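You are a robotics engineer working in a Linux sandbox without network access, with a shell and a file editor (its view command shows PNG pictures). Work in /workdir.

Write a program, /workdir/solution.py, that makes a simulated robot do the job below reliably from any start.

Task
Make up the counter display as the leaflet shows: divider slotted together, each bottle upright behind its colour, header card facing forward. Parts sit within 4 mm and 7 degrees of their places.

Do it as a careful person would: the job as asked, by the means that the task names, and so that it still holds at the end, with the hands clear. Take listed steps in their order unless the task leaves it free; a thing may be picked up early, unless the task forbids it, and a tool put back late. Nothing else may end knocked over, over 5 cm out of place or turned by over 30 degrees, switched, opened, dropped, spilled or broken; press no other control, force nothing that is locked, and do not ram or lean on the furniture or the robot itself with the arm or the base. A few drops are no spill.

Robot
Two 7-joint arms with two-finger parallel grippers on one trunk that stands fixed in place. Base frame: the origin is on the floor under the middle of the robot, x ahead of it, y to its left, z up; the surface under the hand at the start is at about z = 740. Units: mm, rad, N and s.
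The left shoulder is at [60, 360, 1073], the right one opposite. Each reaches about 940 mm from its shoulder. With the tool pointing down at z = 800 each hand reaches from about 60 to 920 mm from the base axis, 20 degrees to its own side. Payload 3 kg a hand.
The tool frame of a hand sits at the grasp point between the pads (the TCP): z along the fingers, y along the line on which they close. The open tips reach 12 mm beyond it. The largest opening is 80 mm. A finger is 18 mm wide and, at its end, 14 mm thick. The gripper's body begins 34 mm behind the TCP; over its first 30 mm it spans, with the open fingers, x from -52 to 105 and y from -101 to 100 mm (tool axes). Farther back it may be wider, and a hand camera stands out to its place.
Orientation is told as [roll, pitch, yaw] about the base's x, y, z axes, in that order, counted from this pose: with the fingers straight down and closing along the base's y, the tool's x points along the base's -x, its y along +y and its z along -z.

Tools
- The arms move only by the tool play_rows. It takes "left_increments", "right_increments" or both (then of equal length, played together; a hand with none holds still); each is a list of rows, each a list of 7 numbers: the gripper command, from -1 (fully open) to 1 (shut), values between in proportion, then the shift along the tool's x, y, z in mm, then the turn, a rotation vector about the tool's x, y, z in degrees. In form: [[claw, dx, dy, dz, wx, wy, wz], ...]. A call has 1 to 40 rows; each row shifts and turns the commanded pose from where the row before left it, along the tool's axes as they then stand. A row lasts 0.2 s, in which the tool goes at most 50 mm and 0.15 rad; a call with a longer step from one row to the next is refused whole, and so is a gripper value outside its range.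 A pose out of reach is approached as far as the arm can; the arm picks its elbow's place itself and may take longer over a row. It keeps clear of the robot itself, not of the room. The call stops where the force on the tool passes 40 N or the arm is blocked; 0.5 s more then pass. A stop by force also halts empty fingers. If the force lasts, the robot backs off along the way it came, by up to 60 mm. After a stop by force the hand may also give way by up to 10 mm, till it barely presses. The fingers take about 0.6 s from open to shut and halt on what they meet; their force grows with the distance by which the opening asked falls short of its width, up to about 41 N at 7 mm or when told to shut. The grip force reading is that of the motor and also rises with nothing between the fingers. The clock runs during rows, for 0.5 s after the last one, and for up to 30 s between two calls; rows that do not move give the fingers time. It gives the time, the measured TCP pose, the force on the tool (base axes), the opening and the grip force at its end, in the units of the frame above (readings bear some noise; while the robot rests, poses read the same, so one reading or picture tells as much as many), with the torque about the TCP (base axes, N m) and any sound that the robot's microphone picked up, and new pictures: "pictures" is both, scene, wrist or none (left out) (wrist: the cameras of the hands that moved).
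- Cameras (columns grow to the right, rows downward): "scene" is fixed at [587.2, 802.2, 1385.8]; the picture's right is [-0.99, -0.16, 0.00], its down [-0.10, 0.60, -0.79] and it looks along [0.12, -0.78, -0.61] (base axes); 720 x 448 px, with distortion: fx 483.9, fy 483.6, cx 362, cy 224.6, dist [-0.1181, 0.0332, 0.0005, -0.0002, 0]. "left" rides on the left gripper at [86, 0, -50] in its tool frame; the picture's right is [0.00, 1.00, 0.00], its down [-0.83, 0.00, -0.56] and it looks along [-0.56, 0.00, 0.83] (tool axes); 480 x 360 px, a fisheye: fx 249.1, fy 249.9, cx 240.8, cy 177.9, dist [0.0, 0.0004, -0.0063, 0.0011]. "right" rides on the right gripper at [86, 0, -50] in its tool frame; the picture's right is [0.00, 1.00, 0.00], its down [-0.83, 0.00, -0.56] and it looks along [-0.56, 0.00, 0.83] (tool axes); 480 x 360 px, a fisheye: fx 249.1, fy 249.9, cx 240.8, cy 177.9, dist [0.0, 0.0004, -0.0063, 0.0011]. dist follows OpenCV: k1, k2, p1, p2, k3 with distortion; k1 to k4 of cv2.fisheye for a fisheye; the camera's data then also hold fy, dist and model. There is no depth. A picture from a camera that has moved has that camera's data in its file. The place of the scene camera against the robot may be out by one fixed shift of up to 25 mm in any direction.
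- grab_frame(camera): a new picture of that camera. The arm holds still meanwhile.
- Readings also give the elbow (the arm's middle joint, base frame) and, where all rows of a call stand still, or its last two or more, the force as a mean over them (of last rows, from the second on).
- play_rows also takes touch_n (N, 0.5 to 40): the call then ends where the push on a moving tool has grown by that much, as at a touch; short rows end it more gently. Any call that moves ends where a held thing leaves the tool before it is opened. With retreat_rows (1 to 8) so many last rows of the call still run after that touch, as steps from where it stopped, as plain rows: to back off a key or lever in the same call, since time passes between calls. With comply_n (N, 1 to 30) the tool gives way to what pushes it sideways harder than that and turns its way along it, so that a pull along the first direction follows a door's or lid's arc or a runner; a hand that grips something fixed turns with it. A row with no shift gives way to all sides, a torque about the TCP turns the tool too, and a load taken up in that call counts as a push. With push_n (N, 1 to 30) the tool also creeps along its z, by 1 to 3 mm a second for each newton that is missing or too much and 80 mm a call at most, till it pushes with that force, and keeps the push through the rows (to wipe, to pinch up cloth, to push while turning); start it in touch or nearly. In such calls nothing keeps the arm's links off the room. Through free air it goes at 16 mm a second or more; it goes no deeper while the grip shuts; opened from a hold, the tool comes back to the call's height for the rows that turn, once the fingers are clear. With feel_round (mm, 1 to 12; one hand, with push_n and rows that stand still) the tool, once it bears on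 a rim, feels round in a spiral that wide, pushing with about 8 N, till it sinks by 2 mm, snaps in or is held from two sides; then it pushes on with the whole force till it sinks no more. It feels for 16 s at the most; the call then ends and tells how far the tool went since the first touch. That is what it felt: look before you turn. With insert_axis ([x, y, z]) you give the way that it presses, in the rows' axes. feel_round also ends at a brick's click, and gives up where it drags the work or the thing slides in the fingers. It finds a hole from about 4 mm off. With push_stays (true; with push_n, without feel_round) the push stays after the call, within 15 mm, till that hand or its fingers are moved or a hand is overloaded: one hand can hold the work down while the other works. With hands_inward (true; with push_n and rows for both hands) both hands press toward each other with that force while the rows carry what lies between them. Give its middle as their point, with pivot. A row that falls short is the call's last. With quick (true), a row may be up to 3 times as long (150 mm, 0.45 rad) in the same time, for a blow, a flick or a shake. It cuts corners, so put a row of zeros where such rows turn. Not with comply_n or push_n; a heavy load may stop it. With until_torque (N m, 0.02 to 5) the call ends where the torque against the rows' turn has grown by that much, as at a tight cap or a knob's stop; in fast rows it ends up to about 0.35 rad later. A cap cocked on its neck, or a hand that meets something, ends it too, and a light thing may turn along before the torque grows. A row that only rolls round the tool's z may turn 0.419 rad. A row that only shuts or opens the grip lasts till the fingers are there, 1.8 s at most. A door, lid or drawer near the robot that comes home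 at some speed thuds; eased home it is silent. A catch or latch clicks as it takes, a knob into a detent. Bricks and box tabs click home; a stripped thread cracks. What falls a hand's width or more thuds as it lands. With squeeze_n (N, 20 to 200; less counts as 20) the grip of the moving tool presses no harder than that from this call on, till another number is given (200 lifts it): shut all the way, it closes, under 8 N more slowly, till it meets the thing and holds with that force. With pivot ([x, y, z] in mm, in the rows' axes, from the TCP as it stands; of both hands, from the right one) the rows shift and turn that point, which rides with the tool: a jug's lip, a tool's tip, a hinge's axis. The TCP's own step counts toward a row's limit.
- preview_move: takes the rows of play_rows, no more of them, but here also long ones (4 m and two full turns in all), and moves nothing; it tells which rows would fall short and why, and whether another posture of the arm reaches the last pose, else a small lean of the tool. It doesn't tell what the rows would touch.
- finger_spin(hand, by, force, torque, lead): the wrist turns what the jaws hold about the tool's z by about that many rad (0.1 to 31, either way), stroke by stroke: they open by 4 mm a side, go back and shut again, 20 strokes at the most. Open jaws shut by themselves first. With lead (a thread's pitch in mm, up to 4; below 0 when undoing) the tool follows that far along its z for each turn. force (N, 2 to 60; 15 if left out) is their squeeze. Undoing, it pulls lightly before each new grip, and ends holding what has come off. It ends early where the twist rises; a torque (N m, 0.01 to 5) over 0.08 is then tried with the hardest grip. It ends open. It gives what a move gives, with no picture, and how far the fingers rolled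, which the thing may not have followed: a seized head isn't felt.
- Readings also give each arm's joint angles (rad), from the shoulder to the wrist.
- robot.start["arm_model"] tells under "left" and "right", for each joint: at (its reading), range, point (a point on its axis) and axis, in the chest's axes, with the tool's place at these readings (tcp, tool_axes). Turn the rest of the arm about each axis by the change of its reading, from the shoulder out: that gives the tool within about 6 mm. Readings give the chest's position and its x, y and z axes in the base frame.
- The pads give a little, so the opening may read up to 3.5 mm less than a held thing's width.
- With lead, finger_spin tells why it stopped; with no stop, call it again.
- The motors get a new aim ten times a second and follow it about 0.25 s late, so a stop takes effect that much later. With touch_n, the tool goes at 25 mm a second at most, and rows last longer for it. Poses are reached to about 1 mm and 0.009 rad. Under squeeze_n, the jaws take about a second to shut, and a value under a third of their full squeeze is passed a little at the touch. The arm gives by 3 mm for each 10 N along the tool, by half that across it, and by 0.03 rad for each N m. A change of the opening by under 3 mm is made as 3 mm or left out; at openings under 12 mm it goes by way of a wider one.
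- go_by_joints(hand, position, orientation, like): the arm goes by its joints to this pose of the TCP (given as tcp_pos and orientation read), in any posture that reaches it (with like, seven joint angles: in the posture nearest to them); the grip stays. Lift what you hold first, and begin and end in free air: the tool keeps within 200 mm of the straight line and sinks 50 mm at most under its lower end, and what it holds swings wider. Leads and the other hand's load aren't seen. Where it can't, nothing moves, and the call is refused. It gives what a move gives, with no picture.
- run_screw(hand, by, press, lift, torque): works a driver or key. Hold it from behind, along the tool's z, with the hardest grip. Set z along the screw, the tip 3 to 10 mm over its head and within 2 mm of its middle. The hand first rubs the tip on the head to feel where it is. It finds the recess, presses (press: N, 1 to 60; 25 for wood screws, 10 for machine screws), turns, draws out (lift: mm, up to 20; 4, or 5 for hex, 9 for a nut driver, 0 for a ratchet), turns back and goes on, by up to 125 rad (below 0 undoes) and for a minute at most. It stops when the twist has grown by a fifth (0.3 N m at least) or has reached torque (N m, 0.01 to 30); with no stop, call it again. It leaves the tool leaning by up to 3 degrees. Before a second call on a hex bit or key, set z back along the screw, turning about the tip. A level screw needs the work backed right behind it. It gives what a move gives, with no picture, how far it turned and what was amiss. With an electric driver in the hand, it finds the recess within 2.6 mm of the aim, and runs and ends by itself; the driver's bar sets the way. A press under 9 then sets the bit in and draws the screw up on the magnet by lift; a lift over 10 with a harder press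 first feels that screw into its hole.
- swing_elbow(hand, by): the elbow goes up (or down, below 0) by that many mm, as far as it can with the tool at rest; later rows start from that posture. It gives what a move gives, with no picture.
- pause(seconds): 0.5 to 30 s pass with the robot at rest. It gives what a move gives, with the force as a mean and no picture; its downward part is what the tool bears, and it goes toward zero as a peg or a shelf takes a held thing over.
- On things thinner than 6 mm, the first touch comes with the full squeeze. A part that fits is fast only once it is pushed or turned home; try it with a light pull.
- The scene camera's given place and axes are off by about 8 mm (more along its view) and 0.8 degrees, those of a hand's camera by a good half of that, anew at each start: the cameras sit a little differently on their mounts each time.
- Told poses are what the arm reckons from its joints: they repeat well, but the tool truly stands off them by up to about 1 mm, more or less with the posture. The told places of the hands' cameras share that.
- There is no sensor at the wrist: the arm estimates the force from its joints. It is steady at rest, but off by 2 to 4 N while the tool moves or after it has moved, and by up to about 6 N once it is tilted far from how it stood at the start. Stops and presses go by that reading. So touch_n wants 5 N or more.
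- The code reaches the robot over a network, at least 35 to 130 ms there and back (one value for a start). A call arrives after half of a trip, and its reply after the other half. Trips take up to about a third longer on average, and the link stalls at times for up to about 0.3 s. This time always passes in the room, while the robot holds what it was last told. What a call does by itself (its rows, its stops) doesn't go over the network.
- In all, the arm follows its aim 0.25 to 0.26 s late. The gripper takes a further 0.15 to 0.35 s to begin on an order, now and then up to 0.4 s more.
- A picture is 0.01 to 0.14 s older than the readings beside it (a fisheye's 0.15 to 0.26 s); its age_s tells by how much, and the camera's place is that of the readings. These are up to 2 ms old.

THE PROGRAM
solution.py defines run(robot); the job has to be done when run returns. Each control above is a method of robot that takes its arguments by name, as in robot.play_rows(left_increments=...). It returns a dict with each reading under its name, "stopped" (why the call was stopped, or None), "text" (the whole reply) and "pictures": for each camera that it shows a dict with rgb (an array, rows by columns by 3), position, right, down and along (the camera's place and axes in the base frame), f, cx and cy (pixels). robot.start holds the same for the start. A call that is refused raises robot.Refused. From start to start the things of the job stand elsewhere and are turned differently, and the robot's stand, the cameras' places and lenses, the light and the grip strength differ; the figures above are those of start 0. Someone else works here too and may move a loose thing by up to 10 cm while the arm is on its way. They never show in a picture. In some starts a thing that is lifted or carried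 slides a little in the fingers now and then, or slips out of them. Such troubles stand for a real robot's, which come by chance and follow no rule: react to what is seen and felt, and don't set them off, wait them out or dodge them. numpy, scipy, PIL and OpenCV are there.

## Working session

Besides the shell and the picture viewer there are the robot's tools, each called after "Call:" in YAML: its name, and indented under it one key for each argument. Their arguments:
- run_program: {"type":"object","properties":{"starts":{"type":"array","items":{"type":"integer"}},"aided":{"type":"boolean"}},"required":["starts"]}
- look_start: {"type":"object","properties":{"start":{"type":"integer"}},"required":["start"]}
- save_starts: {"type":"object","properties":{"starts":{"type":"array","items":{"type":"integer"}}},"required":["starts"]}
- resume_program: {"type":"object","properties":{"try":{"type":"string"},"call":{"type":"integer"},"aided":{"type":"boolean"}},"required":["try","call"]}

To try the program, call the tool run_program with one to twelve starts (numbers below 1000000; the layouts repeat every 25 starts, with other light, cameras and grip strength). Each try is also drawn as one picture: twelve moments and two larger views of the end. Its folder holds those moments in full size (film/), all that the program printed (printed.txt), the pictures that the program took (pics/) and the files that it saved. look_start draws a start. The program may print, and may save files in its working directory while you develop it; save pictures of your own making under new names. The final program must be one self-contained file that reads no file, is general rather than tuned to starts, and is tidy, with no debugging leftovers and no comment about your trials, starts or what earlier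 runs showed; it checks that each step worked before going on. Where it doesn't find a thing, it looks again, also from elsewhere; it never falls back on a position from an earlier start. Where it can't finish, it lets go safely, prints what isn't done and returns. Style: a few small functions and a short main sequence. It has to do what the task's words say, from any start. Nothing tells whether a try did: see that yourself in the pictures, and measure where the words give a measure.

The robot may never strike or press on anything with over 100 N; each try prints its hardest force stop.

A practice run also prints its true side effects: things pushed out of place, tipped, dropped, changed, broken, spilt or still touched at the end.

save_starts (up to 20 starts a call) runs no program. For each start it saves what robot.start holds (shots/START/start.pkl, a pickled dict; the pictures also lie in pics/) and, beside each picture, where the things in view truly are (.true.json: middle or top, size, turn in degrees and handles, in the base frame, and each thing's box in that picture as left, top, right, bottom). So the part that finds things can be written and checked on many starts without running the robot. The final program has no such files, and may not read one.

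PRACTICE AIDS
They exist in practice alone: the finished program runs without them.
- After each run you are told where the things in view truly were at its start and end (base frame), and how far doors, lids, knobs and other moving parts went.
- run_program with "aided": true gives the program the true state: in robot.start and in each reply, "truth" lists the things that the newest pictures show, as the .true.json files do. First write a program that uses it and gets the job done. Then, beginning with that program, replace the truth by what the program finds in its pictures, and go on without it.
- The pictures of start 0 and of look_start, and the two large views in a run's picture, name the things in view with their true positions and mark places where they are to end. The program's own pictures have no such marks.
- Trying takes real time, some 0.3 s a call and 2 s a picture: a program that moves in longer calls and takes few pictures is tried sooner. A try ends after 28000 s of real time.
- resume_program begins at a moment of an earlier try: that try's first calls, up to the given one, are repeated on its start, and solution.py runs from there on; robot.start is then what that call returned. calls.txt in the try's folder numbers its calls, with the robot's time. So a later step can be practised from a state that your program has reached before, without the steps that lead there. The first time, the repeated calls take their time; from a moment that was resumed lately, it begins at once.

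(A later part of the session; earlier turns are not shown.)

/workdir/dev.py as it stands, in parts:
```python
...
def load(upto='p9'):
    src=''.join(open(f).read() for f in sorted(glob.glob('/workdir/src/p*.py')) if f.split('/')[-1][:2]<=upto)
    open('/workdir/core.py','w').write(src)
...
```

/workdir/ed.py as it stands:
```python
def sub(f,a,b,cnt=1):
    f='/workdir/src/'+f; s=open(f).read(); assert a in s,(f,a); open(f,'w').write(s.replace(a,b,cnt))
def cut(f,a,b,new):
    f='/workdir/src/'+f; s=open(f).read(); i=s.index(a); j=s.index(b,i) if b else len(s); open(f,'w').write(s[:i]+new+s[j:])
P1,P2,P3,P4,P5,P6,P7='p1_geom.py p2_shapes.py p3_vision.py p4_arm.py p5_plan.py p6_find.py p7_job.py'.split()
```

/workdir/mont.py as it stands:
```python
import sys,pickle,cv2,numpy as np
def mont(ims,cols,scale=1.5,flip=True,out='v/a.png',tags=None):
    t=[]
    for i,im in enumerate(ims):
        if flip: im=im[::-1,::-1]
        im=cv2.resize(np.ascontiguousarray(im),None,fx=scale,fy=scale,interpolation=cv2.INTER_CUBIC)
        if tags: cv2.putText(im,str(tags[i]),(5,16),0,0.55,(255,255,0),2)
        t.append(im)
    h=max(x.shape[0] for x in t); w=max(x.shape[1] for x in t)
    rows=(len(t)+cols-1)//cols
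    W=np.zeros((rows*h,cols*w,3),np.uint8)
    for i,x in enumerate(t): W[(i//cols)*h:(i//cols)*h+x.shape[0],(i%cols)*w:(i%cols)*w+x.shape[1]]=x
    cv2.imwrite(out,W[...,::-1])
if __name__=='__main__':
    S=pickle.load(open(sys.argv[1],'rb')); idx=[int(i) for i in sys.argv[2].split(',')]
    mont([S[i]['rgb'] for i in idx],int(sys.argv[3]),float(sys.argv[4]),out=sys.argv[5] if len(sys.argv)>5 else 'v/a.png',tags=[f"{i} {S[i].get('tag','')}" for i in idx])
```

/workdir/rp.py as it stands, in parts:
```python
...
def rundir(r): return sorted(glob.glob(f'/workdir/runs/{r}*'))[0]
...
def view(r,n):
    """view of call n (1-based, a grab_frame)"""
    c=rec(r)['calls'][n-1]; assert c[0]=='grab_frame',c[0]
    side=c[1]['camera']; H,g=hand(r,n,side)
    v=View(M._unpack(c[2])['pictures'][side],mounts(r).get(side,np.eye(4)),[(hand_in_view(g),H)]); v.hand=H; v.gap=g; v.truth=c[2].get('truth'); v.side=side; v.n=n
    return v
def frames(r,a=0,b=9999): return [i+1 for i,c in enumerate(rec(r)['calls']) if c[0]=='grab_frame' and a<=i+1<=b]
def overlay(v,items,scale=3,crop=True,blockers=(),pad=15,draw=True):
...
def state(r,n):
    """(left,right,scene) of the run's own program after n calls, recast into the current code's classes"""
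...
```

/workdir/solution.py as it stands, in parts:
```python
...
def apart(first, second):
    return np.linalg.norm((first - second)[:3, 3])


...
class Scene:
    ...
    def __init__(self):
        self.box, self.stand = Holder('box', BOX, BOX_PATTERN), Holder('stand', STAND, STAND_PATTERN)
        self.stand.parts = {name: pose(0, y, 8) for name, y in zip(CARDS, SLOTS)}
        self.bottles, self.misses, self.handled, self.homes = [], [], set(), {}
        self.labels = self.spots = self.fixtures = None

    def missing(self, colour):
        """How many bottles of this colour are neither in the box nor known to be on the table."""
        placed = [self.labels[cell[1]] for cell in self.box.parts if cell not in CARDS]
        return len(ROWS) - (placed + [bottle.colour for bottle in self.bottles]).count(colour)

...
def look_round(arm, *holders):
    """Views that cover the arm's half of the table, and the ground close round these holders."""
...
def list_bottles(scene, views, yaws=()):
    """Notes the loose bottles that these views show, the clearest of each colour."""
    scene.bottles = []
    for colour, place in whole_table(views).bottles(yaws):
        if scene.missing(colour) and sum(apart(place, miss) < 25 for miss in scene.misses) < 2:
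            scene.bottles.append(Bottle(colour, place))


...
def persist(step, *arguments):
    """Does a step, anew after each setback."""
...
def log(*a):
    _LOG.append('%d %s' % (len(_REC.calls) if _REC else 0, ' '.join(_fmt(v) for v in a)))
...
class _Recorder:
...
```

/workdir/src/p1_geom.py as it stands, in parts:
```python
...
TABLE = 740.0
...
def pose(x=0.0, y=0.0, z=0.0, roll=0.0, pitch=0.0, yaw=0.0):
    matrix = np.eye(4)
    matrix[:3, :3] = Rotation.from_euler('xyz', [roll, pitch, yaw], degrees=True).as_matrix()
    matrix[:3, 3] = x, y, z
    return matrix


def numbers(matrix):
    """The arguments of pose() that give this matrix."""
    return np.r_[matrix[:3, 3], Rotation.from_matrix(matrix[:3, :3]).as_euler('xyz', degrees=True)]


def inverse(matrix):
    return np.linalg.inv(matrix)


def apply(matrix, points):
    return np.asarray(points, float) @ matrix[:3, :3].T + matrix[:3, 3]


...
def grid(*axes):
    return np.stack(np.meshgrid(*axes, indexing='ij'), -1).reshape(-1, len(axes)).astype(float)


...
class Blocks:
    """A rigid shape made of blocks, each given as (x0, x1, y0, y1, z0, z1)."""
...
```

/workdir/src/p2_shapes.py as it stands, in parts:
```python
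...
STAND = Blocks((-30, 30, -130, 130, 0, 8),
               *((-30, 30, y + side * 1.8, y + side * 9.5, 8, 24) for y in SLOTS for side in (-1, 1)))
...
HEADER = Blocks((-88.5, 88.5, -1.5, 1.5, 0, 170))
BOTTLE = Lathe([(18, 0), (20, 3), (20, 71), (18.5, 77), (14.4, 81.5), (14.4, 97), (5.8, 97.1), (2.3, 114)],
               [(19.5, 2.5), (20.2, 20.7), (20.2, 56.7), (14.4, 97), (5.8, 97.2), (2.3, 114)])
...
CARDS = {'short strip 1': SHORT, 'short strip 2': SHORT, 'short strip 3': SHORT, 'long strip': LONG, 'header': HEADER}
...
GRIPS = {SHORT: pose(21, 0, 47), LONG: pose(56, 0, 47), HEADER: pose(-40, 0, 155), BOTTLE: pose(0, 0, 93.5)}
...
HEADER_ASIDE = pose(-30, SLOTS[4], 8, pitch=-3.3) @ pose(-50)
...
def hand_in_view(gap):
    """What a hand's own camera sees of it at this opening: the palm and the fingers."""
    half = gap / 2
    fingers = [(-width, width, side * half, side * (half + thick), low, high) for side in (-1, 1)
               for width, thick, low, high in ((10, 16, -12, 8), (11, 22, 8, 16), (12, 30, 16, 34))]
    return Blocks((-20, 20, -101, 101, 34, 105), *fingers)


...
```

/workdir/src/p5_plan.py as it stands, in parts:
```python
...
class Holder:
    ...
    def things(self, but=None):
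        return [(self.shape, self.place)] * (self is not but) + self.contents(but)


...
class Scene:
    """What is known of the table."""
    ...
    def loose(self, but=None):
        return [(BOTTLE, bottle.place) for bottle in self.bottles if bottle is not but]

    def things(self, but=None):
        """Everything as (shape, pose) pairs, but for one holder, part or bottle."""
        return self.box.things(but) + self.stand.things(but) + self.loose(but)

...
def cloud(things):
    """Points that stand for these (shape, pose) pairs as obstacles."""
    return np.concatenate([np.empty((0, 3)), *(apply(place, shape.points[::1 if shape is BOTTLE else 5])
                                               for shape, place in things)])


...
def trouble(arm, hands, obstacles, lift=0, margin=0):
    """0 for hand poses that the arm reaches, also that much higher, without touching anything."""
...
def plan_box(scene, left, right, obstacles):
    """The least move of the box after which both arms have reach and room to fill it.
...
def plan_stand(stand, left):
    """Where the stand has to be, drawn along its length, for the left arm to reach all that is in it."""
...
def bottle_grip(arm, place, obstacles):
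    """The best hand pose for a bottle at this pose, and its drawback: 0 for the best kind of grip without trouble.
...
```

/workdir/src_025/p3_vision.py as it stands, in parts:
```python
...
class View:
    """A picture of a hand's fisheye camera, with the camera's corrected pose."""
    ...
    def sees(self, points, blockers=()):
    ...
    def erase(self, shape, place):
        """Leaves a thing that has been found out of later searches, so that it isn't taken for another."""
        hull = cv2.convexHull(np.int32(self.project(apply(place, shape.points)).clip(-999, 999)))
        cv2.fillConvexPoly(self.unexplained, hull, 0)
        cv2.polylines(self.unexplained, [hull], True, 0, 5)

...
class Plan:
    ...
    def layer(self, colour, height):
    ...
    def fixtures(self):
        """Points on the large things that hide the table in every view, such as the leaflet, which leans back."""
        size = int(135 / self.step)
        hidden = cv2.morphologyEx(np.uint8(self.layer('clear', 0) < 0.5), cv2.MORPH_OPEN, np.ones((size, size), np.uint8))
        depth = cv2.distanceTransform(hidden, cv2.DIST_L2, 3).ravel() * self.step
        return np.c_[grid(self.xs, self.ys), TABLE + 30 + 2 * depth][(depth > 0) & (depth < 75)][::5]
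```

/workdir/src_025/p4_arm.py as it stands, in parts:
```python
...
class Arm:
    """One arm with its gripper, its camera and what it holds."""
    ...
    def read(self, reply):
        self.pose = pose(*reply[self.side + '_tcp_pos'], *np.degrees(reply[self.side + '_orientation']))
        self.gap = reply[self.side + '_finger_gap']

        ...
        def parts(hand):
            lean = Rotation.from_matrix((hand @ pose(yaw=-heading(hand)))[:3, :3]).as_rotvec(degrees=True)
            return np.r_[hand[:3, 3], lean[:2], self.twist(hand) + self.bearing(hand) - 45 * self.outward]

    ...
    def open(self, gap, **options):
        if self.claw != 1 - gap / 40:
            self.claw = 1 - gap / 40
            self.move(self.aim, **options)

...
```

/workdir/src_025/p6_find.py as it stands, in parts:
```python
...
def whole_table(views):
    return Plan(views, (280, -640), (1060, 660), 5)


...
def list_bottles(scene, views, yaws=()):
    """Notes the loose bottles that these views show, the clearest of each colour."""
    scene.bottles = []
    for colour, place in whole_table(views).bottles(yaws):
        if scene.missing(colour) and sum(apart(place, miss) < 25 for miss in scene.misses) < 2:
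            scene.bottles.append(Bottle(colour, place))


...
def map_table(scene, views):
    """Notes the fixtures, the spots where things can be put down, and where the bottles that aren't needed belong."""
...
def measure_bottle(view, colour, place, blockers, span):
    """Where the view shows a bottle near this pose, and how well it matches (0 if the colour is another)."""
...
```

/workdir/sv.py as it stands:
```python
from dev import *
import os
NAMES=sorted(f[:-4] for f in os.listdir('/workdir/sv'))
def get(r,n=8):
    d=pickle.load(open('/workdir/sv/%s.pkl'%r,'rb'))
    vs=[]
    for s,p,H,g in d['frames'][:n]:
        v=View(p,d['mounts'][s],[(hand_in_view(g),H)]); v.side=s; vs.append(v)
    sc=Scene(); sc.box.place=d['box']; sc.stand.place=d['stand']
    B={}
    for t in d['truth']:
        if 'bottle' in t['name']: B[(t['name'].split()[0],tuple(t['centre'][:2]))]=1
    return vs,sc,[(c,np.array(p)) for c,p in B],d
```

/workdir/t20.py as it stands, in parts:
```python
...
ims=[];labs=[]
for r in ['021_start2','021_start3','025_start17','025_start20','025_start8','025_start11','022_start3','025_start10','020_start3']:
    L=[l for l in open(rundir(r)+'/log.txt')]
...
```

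```bash
cd /workdir && cat > t22.py <<'E'
# verify bottle candidates of logged sweeps
from rp import *
import re,time
from collections import defaultdict
r=sys.argv[1]; S=defaultdict(list)
for l in open(rundir(r)+'/log.txt'):
    m=re.match(r'(\d+)\s+seen (\w+) \[(.*?)\] (\S*) (\S+)',l)
    if m: S[int(m[1])].append(m.groups()[1:])
tq=[];fq=[];t0=time.time();cnt=0
for n,c in list(S.items()):
    if n<80: continue
    vs=[view(r,k) for k in frames(r,0,n)[-6:]]
    T={}
    for v in vs:
        for t in v.truth or []:
            if 'bottle' in t['name']: T[t['name'],tuple(np.round(np.array(t['centre'])/10))]=t
    for col,xy,yaw,sc in c:
        xy=np.array(xy.split(),float)
        pl=pose(*xy,TABLE) if not yaw else pose(*xy,TABLE+20,yaw=float(yaw))@pose(pitch=90)
        mid=apply(pl,[[0,0,57]])
        near=sorted((v for v in vs if v.sees(apply(pl,BOTTLE.points)).mean()>0.9),key=lambda v:np.linalg.norm(v.camera[:3,3]-mid))[:3]
        q=sorted([measure_bottle(v,col,pl,[],12)[1] for v in near]+[0,0])[::-1]; cnt+=1
        ok=any(col in t['name'] and np.linalg.norm(np.array(t['centre'])-mid[0])<25 and (t['tilt']>45)==bool(yaw) for t in T.values())
        (tq if ok else fq).append((round(q[0],2),round(q[1],2),col[:2],yaw,sc,n))
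print(r,'true',len(tq),sorted(tq)[:3],[t for t in tq if t[3]][:3],'\n   false',len(fq),sorted(fq)[::-1][:4],'%.2f s each'%((time.time()-t0)/cnt))
E
for r in 025_start18 025_start8 025_start12 025_start10 020_start24 022_start3 025_start23; do python t22.py $r & done; wait; nproc
```

```text
025_start12 true 17 [(0.71, 0.68, 'wh', '30', '1.32', 334), (0.85, 0.84, 'wh', '', '1.59', 278), (0.86, 0.85, 'wh', '', '1.51', 278)] [(0.71, 0.68, 'wh', '30', '1.32', 334)] 
   false 12 [(0.73, 0.64, 'wh', '90', '1.12', 278), (0.63, 0.62, 'wh', '90', '1.21', 334), (0.6, 0, 'wh', '270', '1.11', 334), (0.59, 0.58, 'wh', '90', '1.21', 278)] 0.42 s each
025_start23 true 14 [(0.81, 0.78, 'pu', '', '1.47', 450), (0.82, 0.79, 'wh', '', '1.42', 298), (0.83, 0.73, 'wh', '', '1.60', 450)] [] 
   false 14 [(0.63, 0.57, 'wh', '285', '1.16', 450), (0.6, 0.57, 'wh', '285', '1.11', 298), (0.55, 0.41, 'wh', '270', '1.09', 298), (0.52, 0.5, 'wh', '270', '1.12', 450)] 0.46 s each
025_start10 true 19 [(0.72, 0.64, 'wh', '', '1.40', 289), (0.75, 0.68, 'wh', '', '1.62', 289), (0.77, 0.73, 'wh', '', '1.59', 473)] [] 
   false 13 [(0.6, 0.59, 'wh', '90', '1.10', 423), (0.56, 0.45, 'wh', '90', '1.18', 473), (0.53, 0.53, 'wh', '90', '1.18', 423), (0.53, 0.28, 'wh', '285', '1.08', 473)] 0.45 s each
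025_start8 true 24 [(0.63, 0, 'pi', '', '1.54', 260), (0.69, 0.64, 'wh', '', '1.62', 364), (0.7, 0, 'pi', '', '1.55', 477)] [] 
   false 29 [(0.58, 0.56, 'wh', '90', '1.08', 364), (0.56, 0.43, 'wh', '90', '1.11', 260), (0.55, 0.53, 'wh', '90', '1.13', 364), (0.55, 0.53, 'wh', '90', '1.11', 477)] 0.33 s each
022_start3 true 34 [(0.8, 0, 'pi', '', '1.61', 630), (0.8, 0.4, 'wh', '', '1.67', 525), (0.8, 0.77, 'wh', '', '1.65', 306)] [] 
   false 46 [(0.71, 0.57, 'wh', '270', '1.20', 397), (0.64, 0.61, 'wh', '90', '1.11', 495), (0.62, 0.52, 'wh', '270', '1.21', 525), (0.61, 0.39, 'wh', '270', '1.09', 525)] 0.26 s each
025_start18 true 49 [(0.62, 0.62, 'wh', '', '1.43', 346), (0.64, 0.64, 'wh', '', '1.37', 643), (0.64, 0.64, 'wh', '', '1.39', 593)] [] 
   false 55 [(0.57, 0.55, 'wh', '270', '1.13', 593), (0.52, 0.48, 'wh', '75', '1.15', 503), (0.51, 0.4, 'wh', '75', '1.14', 643), (0.51, 0.39, 'wh', '75', '1.15', 346)] 0.24 s each
2Traceback (most recent call last):
  File "/workdir/t22.py", line 25, in <module>
    print(r,'true',len(tq),sorted(tq)[:3],[t for t in tq if t[3]][:3],'\n   false',len(fq),sorted(fq)[::-1][:4],'%.2f s each'%((time.time()-t0)/cnt))
                                                                                                                               ~~~~~~~~~~~~~~~~^~~~
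ZeroDivisionError: float division by zero
```

```bash
cd /workdir && cat > t23.py <<'E'
from rp import *
import re
r=sys.argv[1]; sc=state(r,90); K=KDTree(sc.fixtures[:,:2]); out=set()
for l in open(rundir(r)+'/log.txt'):
    m=re.match(r'(\d+)\s+seen (\w+) \[(.*?)\] (\S+) (\S+)',l)
    if m:
        pl=pose(*np.array(m[3].split(),float),TABLE+20,yaw=float(m[4]))@pose(pitch=90)
        d=K.query(apply(pl,grid([0],[0],[20,57,94]))[:,:2])[0]
        if pl[0,3]>700: out.add((int(d.mean()),int(pl[0,3]),int(pl[1,3]),m[5]))
print(r,len(sc.fixtures),sorted(out)[-7:])
E
for r in 025_start18 025_start8 025_start12 025_start10 022_start3 025_start23; do python t23.py $r 2>&1 | tail -1; done
```

```text
025_start18 182 [(69, 1000, -100, '1.08'), (83, 994, -158, '1.09'), (84, 985, -98, '1.13'), (86, 980, -98, '1.14'), (98, 1049, -198, '1.14'), (98, 1049, -198, '1.15'), (107, 1060, -194, '1.17')]
025_start8 477 [(134, 820, 138, '1.16'), (140, 878, -180, '1.09'), (156, 825, -83, '1.18'), (159, 820, -83, '1.19'), (159, 820, -78, '1.18'), (160, 804, -155, '1.10'), (160, 804, -155, '1.11')]
025_start12 383 [(125, 825, 177, '1.11'), (126, 825, 143, '1.21'), (126, 835, -62, '1.12'), (171, 908, -170, '1.08'), (175, 835, -74, '1.19'), (179, 835, -79, '1.20'), (212, 710, -88, '1.32')]
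025_start10 87 [(9, 951, -165, '1.17'), (12, 955, -154, '1.17'), (51, 960, -127, '1.10'), (78, 940, 15, '1.08'), (242, 930, 68, '1.16'), (245, 940, 73, '1.18'), (659, 739, 474, '1.18')]
022_start3 532 [(159, 770, -128, '1.21'), (161, 770, -113, '1.21'), (163, 765, -128, '1.21'), (164, 765, -118, '1.19'), (165, 765, -113, '1.20'), (491, 795, 620, '1.14'), (502, 700, 561, '1.14')]
025_start23 135 [(45, 925, -219, '1.11'), (45, 925, -219, '1.16'), (98, 920, 52, '1.12'), (98, 920, 52, '1.13'), (175, 915, 19, '1.21'), (175, 920, 19, '1.22'), (489, 913, 434, '1.21')]
```

```bash
cd /workdir && python - <<'E'
import json,glob
for s in (0,8,12,18):
    f=sorted(glob.glob(f'shots/{s}/pics/*scene.true.json') or glob.glob(f'shots/{s}/*scene*.true.json'))[0]
    T=json.load(open(f)); T=T if isinstance(T,list) else T.get('things',T)
    print(s,[(t['name'],t['centre'],t['size'],t['yaw'],t.get('tilt')) for t in T if not any(k in t['name'] for k in('bottle','strip','box','stand','header'))])
E
cat > t24.py <<'E'
from rp import *
ims=[]
for r in ['025_start18','025_start8','025_start12','025_start23']:
    vs=[view(r,n) for n in frames(r)[:8]]
    P=whole_table(vs); c=P.layer('clear',0); w=P.layer('white',0); t=P.layer('table',0)
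    ims.append((np.dstack([c,t,w])[::-1,::-1]*255).astype(np.uint8))
mont(ims,2,2.5,True,'v/a.png',range(4))
E
python t24.py
```

```text
0 []
8 []
12 []
18 []
```

View /workdir/v/a.png

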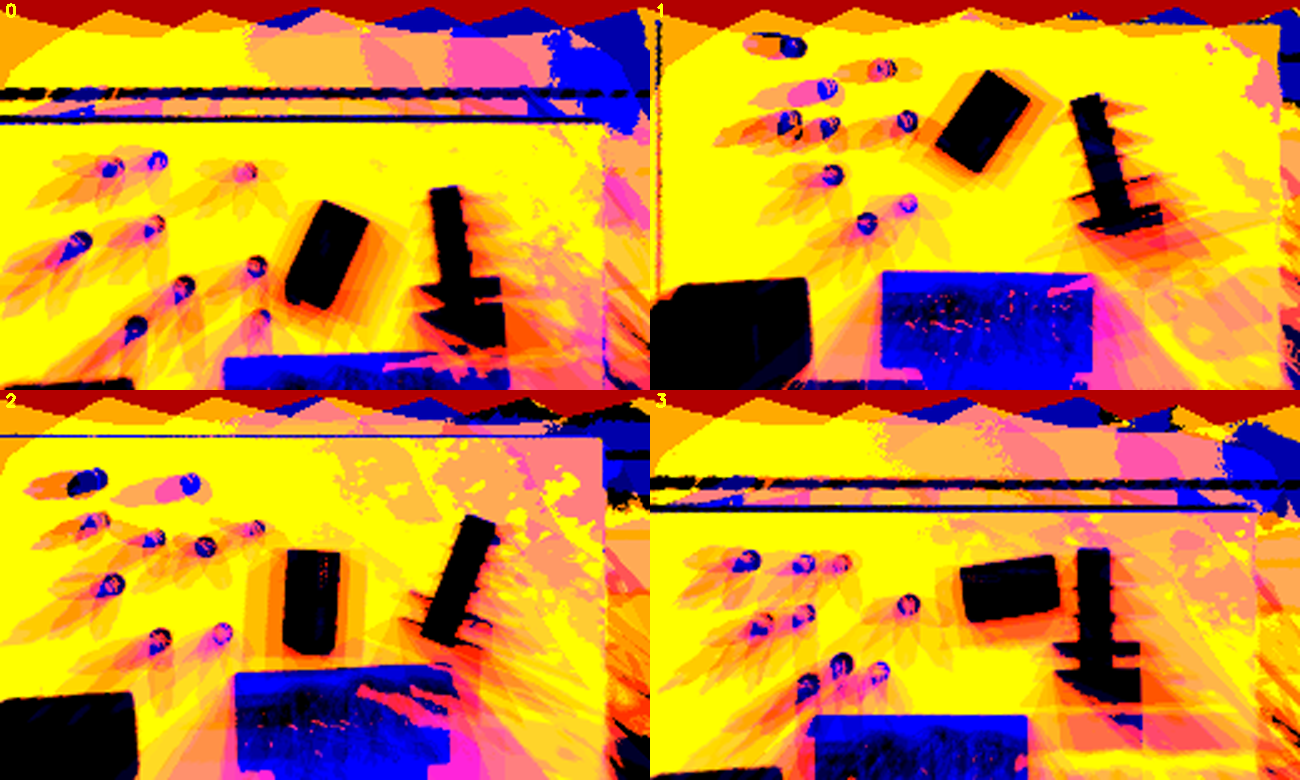

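```bash
cd /workdir && cat t4.py; cat t14.py; ls sv | head -40; cat mont.py
```

```text
from dev import *
import time
core.log=lambda *a:None
def lay(s):
    T={}
    for c in ['scene','left','right']:
        for t in json.load(open(f'shots/{s}/pics/000_{c}.true.json'))['things']: T[(t['name'],tuple(t['centre']))]=t
    sc=Scene(); info={}
    for t in T.values():
        if 'box' in t['name']: sc.box.place=sc.box.home=tpose(t)
        if 'long' in t['name']: sc.stand.place=sc.stand.home=pose(*t['centre'][:2],740,yaw=t['yaw'])@pose(y=-55)
        if 'header' in t['name']: info['header']=tpose(t)
        if 'bottle' in t['name']: sc.bottles.append(Bottle(t['name'].split()[0],pose(*t['centre'][:2],740)))
    sc.fixtures=np.empty((0,3))
    class R: start=pickle.load(open(f'shots/{s}/start.pkl','rb'))
    return sc,Arm(R,'left'),Arm(R,'right'),info
if __name__=='__main__':
  for s in range(25):
    sc,left,right,info=lay(s); stand=sc.stand; t=time.time()
    goal=plan_stand(stand,left)
    on_stand = [(STAND, pose()), (HEADER, HEADER_ASIDE), *((CARDS[name], local) for name, local in stand.parts.items())]
    obstacles = cloud(sc.loose() + [(shape, base @ local) for shape, local in on_stand for base in (stand.place, goal)])
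    rem,place,drag=plan_box(sc,left,right,obstacles)
    lean=[round(float(bottle_grip(right,b.place,cloud(sc.things(but=b)))[1]),1) for b in sc.bottles if b.colour in COLOURS]
    print(s,'box',np.round(numbers(sc.box.place)[[0,1,5]]),'->',np.round(numbers(place)[[0,1,5]]),drag and drag[0].side,'rem %.0f'%rem,'pull %.0f'%apart(goal,stand.place),'lean',[l for l in lean if l],'%.0fs'%(time.time()-t))
from sv import *
import time,sys
class R: start=pickle.load(open('shots/0/start.pkl','rb'))
for r in NAMES:
    if r in('019_start1','018_start9'): continue
    t=time.time()
    vs,sc,B,d=get(r); left,right=Arm(R,'left'),Arm(R,'right')
    erase(vs,sc.stand.things()+sc.box.things())
    list_bottles(sc,vs); map_table(sc,vs); sc.box.home,sc.stand.home=sc.box.place,sc.stand.place
    ok=lambda:[round(min([np.linalg.norm(b.place[:2,3]-c) for n,c in B if n==b.colour]+[999])) for b in sc.bottles]
    a=ok(); t1=time.time(); list_bottles(sc,vs[4:],range(0,360,15)); t1=time.time()-t1; b=ok()
    stand=sc.stand; goal=plan_stand(stand,left)
    on_stand = [(STAND, pose()), (HEADER, HEADER_ASIDE), *((CARDS[name], local) for name, local in stand.parts.items())]
    obstacles = cloud(sc.loose() + [(shape, base @ local) for shape, local in on_stand for base in (stand.place, goal)])
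    P=[plan_box(sc,left,right,o) for o in (obstacles,np.r_[obstacles,sc.fixtures])]
    print(r[4:],len(a),max(a),len(b),max(b),sum(not is_upright(x.place) for x in sc.bottles),'%.0fs'%t1,len(sc.fixtures),[(round(p[0]),np.round(numbers(p[1])-numbers(sc.box.place))[[0,1,5]].tolist()) for p in P],[round(float(x),1) for b in sc.bottles if (x:=bottle_grip(right,b.place,sc.obstacles(but=b))[1])>0],'%.0fs'%(time.time()-t))
017_start0.pkl
017_start1.pkl
018_start9.pkl
019_start1.pkl
019_start13.pkl
019_start6.pkl
020_start16.pkl
020_start18.pkl
020_start24.pkl
020_start3.pkl
020_start5.pkl
020_start9.pkl
import sys,pickle,cv2,numpy as np
def mont(ims,cols,scale=1.5,flip=True,out='v/a.png',tags=None):
    t=[]
    for i,im in enumerate(ims):
        if flip: im=im[::-1,::-1]
        im=cv2.resize(np.ascontiguousarray(im),None,fx=scale,fy=scale,interpolation=cv2.INTER_CUBIC)
        if tags: cv2.putText(im,str(tags[i]),(5,16),0,0.55,(255,255,0),2)
        t.append(im)
    h=max(x.shape[0] for x in t); w=max(x.shape[1] for x in t)
    rows=(len(t)+cols-1)//cols
    W=np.zeros((rows*h,cols*w,3),np.uint8)
    for i,x in enumerate(t): W[(i//cols)*h:(i//cols)*h+x.shape[0],(i%cols)*w:(i%cols)*w+x.shape[1]]=x
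    cv2.imwrite(out,W[...,::-1])
if __name__=='__main__':
    S=pickle.load(open(sys.argv[1],'rb')); idx=[int(i) for i in sys.argv[2].split(',')]
    mont([S[i]['rgb'] for i in idx],int(sys.argv[3]),float(sys.argv[4]),out=sys.argv[5] if len(sys.argv)>5 else 'v/a.png',tags=[f"{i} {S[i].get('tag','')}" for i in idx])
```

```bash
cd /workdir && cat > t25.py <<'E'
from rp import *
r='025_start12'; L=Blocks((-213,213,-0.5,0.5,0,297))
ims=[]
for n in (325,331,322):
    v=view(r,n); base=pose(838,43,740,yaw=-87)
    ims.append(overlay(v,[(L,base@pose(roll=-a)) for a in (15,25,35)],1,False))
mont(ims,3,1,True,'v/a.png')
E
python t25.py
```

```text
(no output)
```

View /workdir/v/a.png

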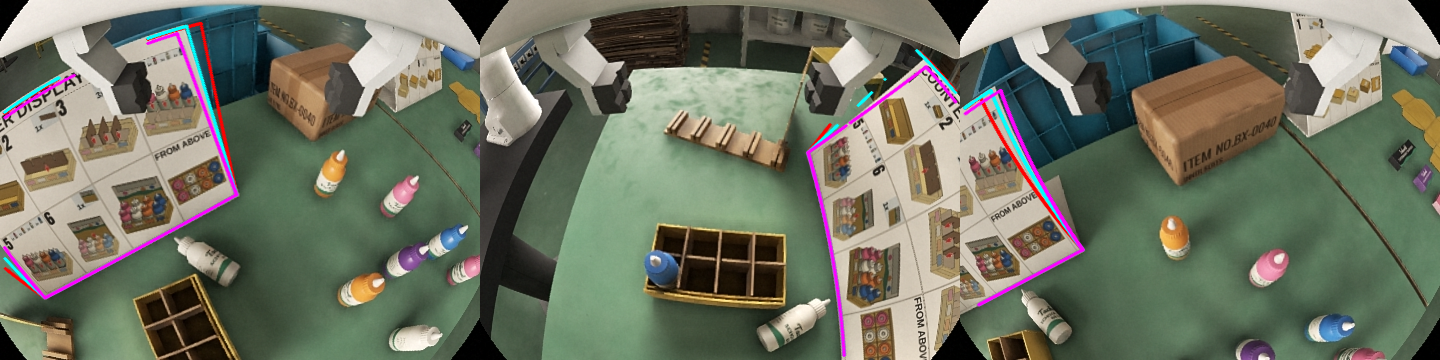

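```bash
cd /workdir && cat > e2.py <<'E'
from ed import *
cut(P3,"        size = int(135 / self.step)",None,'''        hidden = cv2.medianBlur(np.uint8(self.layer('clear', 0) < 0.5), 7)
        hidden = cv2.morphologyEx(hidden, cv2.MORPH_OPEN, np.ones((55 // self.step, 195 // self.step), np.uint8))
        depth = (hidden * np.cumsum(hidden, 0) * self.step).ravel()
        return np.c_[grid(self.xs, self.ys), TABLE + 10 + 1.6 * depth][(depth > 0) & (depth < 160)][::3]

''')
E
python e2.py; cat > t26.py <<'E'
# survey state of logged runs with the current fixtures map, and the plans that follow
from rp import *
import re,time,os
class R: start=pickle.load(open('shots/0/start.pkl','rb'))
def surveyed(r):
    f=f'sv/s_{r}.pkl'
    if not os.path.exists(f):
        L=open(rundir(r)+'/log.txt').read()
        num=lambda pat:np.array(re.findall(pat,L)[0].split(),float)
        box=pose(*num(r'mount \[.*?\] box \[(.*?)\]')); st=num(r'search stand \[(.*?)\]')
        pickle.dump(([(v.lens,v.told,v.camera,v.hand,v.gap) for v in (view(r,n) for n in frames(r)[:8])],box,pose(*st[:2],740,yaw=st[2])),open(f,'wb'))
    V,box,st=pickle.load(open(f,'rb'))
    vs=[View(p,inverse(t)@c,[(hand_in_view(g),H)]) for p,t,c,H,g in V]
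    sc=Scene(); sc.box.place=sc.box.home=box; sc.stand.place=sc.stand.home=st
    erase(vs,sc.stand.things()+sc.box.things())
    return sc,vs
if __name__=='__main__':
  ims=[];tags=[]
  for d in sorted(glob.glob('runs/025*')+glob.glob('runs/02[012]*')):
    r=d[5:]
    if r in('020_start3','021_start3','020_start9','020_start18'): continue
    try: sc,vs=surveyed(r)
    except Exception as e: print(r,repr(e)); continue
    left,right=Arm(R,'left'),Arm(R,'right'); t=time.time()
    list_bottles(sc,vs); map_table(sc,vs)
    P=whole_table(vs); im=np.dstack([P.layer('clear',0)*160]*3).astype(np.uint8)
    for x,y,z in sc.fixtures: im[int((x-280)/5),int((y+640)/5)]=255,min(z-740,255),0
    ims.append(im); tags.append(r)
    stand=sc.stand; goal=plan_stand(stand,left)
    on_stand = [(STAND, pose()), (HEADER, HEADER_ASIDE), *((CARDS[name], local) for name, local in stand.parts.items())]
    obstacles = cloud(sc.loose() + [(shape, base @ local) for shape, local in on_stand for base in (stand.place, goal)])
    PP=[plan_box(sc,left,right,o) for o in (obstacles,np.r_[obstacles,sc.fixtures])]
    print(r[4:],len(sc.bottles),len(sc.fixtures),[(round(p[0]),np.round(numbers(p[1])-numbers(sc.box.place))[[0,1,5]].tolist()) for p in PP],[round(float(x),1) for b in sc.bottles if (x:=bottle_grip(right,b.place,sc.obstacles(but=b))[1])>0],'stand',trouble(left,np.array([goal@l@GRIPS[CARDS[n]] for n,l in [*stand.parts.items(),('header',HEADER_ASIDE)]]),sc.fixtures).round(),'%.0fs'%(time.time()-t))
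  mont(ims,5,1.1,True,'v/a.png',tags)
E
python t26.py
```

```text
start16 9 396 [(0, [0.0, 0.0, 0.0]), (0, [0.0, 0.0, 0.0])] [0.1] stand [343. 358. 382. 391. 497. 573.] 2s
start24 9 1267 [(0, [-60.0, 20.0, 45.0]), (0, [-60.0, 20.0, 45.0])] [] stand [0. 0. 0. 0. 0. 0.] 5s
start5 9 595 [(0, [-100.0, 70.0, 0.0]), (0, [-100.0, 70.0, 0.0])] [0.2] stand [0. 0. 0. 0. 0. 0.] 3s
start2 9 635 [(0, [-120.0, 70.0, 0.0]), (0, [-120.0, 70.0, 0.0])] [] stand [0. 0. 0. 0. 0. 0.] 4s
start9 9 207 [(35, [-90.0, -30.0, -45.0]), (35, [-90.0, -30.0, -45.0])] [10.4, 0.1] stand [0. 0. 0. 0. 0. 3.] 58s
start3 9 1530 [(0, [0.0, -10.0, 30.0]), (0, [0.0, -10.0, 30.0])] [] stand [0. 0. 0. 0. 0. 0.] 2s
start7 9 1254 [(0, [-130.0, -80.0, -30.0]), (0, [-130.0, -80.0, -30.0])] [0.1] stand [0. 0. 0. 0. 0. 0.] 4s
start10 9 755 [(1, [0.0, 0.0, 0.0]), (1, [0.0, 0.0, 0.0])] [0.1, 0.3] stand [0. 0. 0. 0. 0. 0.] 2s
start11 9 1036 [(0, [-20.0, -10.0, -30.0]), (0, [-20.0, -10.0, -30.0])] [0.1] stand [0. 0. 0. 0. 0. 0.] 3s
start12 9 1465 [(0, [-50.0, 20.0, 0.0]), (0, [-50.0, 20.0, 0.0])] [] stand [0. 0. 0. 0. 0. 0.] 3s
start14 9 753 [(0, [0.0, 0.0, 0.0]), (0, [0.0, 0.0, 0.0])] [] stand [0. 0. 0. 0. 0. 0.] 2s
start15 9 961 [(0, [0.0, 0.0, 0.0]), (0, [0.0, 0.0, 0.0])] [] stand [0. 0. 0. 0. 0. 0.] 2s
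start17 9 630 [(0, [-40.0, 20.0, 0.0]), (0, [-40.0, 20.0, 0.0])] [0.1] stand [0. 0. 0. 0. 0. 0.] 4s
start18 9 413 [(0, [-100.0, -20.0, -0.0]), (0, [-100.0, -20.0, -0.0])] [0.3, 0.1, 0.3] stand [0. 0. 0. 0. 0. 0.] 4s
start19 9 721 [(0, [-110.0, 50.0, 0.0]), (0, [-110.0, 50.0, 0.0])] [] stand [0. 0. 0. 0. 0. 0.] 6s
start20 9 1270 [(0, [-40.0, 20.0, 0.0]), (0, [-40.0, 20.0, 0.0])] [] stand [0. 0. 0. 0. 0. 0.] 2s
start21 9 1351 [(0, [0.0, 0.0, 0.0]), (0, [0.0, 0.0, 0.0])] [] stand [0. 0. 0. 0. 0. 0.] 2s
start23 9 734 [(0, [-10.0, -10.0, 15.0]), (0, [-10.0, -10.0, 15.0])] [0.1, 0.1] stand [0. 0. 0. 0. 0. 0.] 2s
start8 9 1527 [(0, [0.0, 0.0, 0.0]), (0, [0.0, 0.0, 0.0])] [] stand [0. 0. 0. 0. 0. 0.] 2s
```

View /workdir/v/a.png

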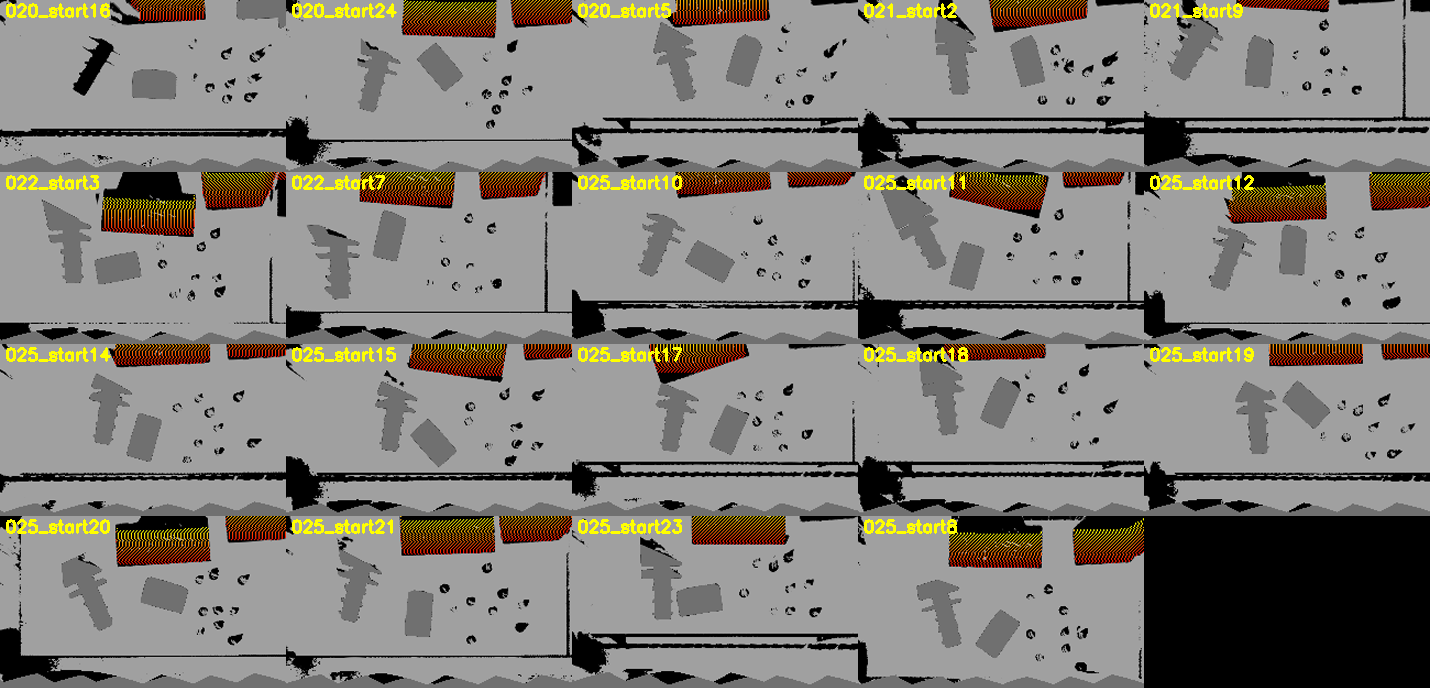

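```bash
cd /workdir && cat > e3.py <<'E'
from ed import *
sub(P3,"195 // self.step","115 // self.step")
sub(P5,"        self.labels = self.spots = self.fixtures = None","        self.labels, self.spots, self.fixtures = None, None, np.empty((0, 3))")
sub(P6,'''        if scene.missing(colour) and sum(apart(place, miss) < 25 for miss in scene.misses) < 2:''',
'''        is_fixture = (np.linalg.norm(scene.fixtures[:, :2] - apply(place, (0, 0, 57))[:2], axis=1) < 12).any()
        if scene.missing(colour) and not is_fixture and sum(apart(place, miss) < 25 for miss in scene.misses) < 2:''')
E
python e3.py; cat build.py; cat > xd.txt <<'E'
# forced drops (practice only)
import random as _random
_ARMS = {}; _DROP = {'left': None, 'right': None}; _DONE = set(); _WANT = lambda key: True; _KEY = [None]
_ArmInit = Arm.__init__
def _init(self, robot, side):
    _ArmInit(self, robot, side); _ARMS[side] = self
    _random.seed(int(abs(robot.start['left_tcp_pos'][0]) * 10 + robot.start['pictures']['left']['rgb'].sum() % 9973) + _SEED)
Arm.__init__ = _init
_SEED = 0
def _keyed(f):
    def g(arm, scene, key):
        _KEY[0] = key
        try: return f(arm, scene, key)
        finally: _KEY[0] = None; _DROP[arm.side] = None
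    return g
put_card, put_bottle = _keyed(put_card), _keyed(put_bottle)
_getattr = _Recorder.__getattr__
def _dropping(self, name):
    call = _getattr(self, name)
    if name != 'play_rows': return call
    def play(**kw):
        side = 'left' if 'left_increments' in kw else 'right'; arm = _ARMS.get(side); rows = kw[side + '_increments']
        if arm and arm.load and arm.claw == 1 and _KEY[0] is not None and _KEY[0] not in _DONE:
            _DONE.add(_KEY[0])
            if _WANT(_KEY[0]): _DROP[side] = _random.uniform(1, 5.5) - 0.5
        if _DROP[side] is None or not arm.load or arm.claw != 1: return call(**kw)
        k = int(_DROP[side] / 0.2)
        if k >= len(rows):
            _DROP[side] -= len(rows) * 0.2 + 0.5
            return call(**kw)
        _DROP[side] = None; k = max(k, 0); wide = 1 - (arm.gap + 14) / 40
        rows = rows[:k] + [[wide, *row[1:]] for row in rows[k:k + 3]] + [[wide] + [0] * 6] * 2
        call(**{**kw, side + '_increments': rows[:40]})
        reply = call(**{side + '_increments': [[wide, 0, 0, -40, 0, 0, 0]] * 2 + [[1] + [0] * 6]})
        log('FORCED', _KEY[0], reply[side + '_tcp_pos'])
        return {**reply, 'stopped': 'the held thing left the tool (forced)'}
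    return play
_Recorder.__getattr__ = _dropping
E
cat xd.txt > x2.txt; cat >> x2.txt <<'E'
def make_up_display(left, right, scene):
    persist(survey, left, right, scene)
    persist(place_box, left, right, scene)
    persist(pull_stand, left, scene)
    persist(header_aside, left, scene)
    for name in ('long strip', 'short strip 1', 'short strip 2', 'short strip 3', 'header'):
        try:
            put_card(left, scene, name)
            log('NODROP', name)
        except (Setback, Unfinished) as e:
            log('SETBACK', name, e)
            left.load = None
            look_round(left, scene.box, scene.stand)
            log('LOOKED', name)
def report(scene): pass
def stand_back(*a): pass
E
X=x2.txt python build.py && python -c "import ast;ast.parse(open('solution.py').read())"
```

```text
import sys,glob,os
src=''.join(open(f).read() for f in sorted(glob.glob('/workdir/src/p*.py')))
rp=(f'/workdir/runs/{sys.argv[1]}/rec.pkl',int(sys.argv[2])) if len(sys.argv)>2 else None
extra=open(os.environ['X']).read() if 'X' in os.environ else ''
open('/workdir/solution.py','w').write(src+open('/workdir/harness.txt').read()+f'_REPLAY = {rp!r}\n'+extra)
compile(open('/workdir/solution.py').read(),'s','exec')
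```

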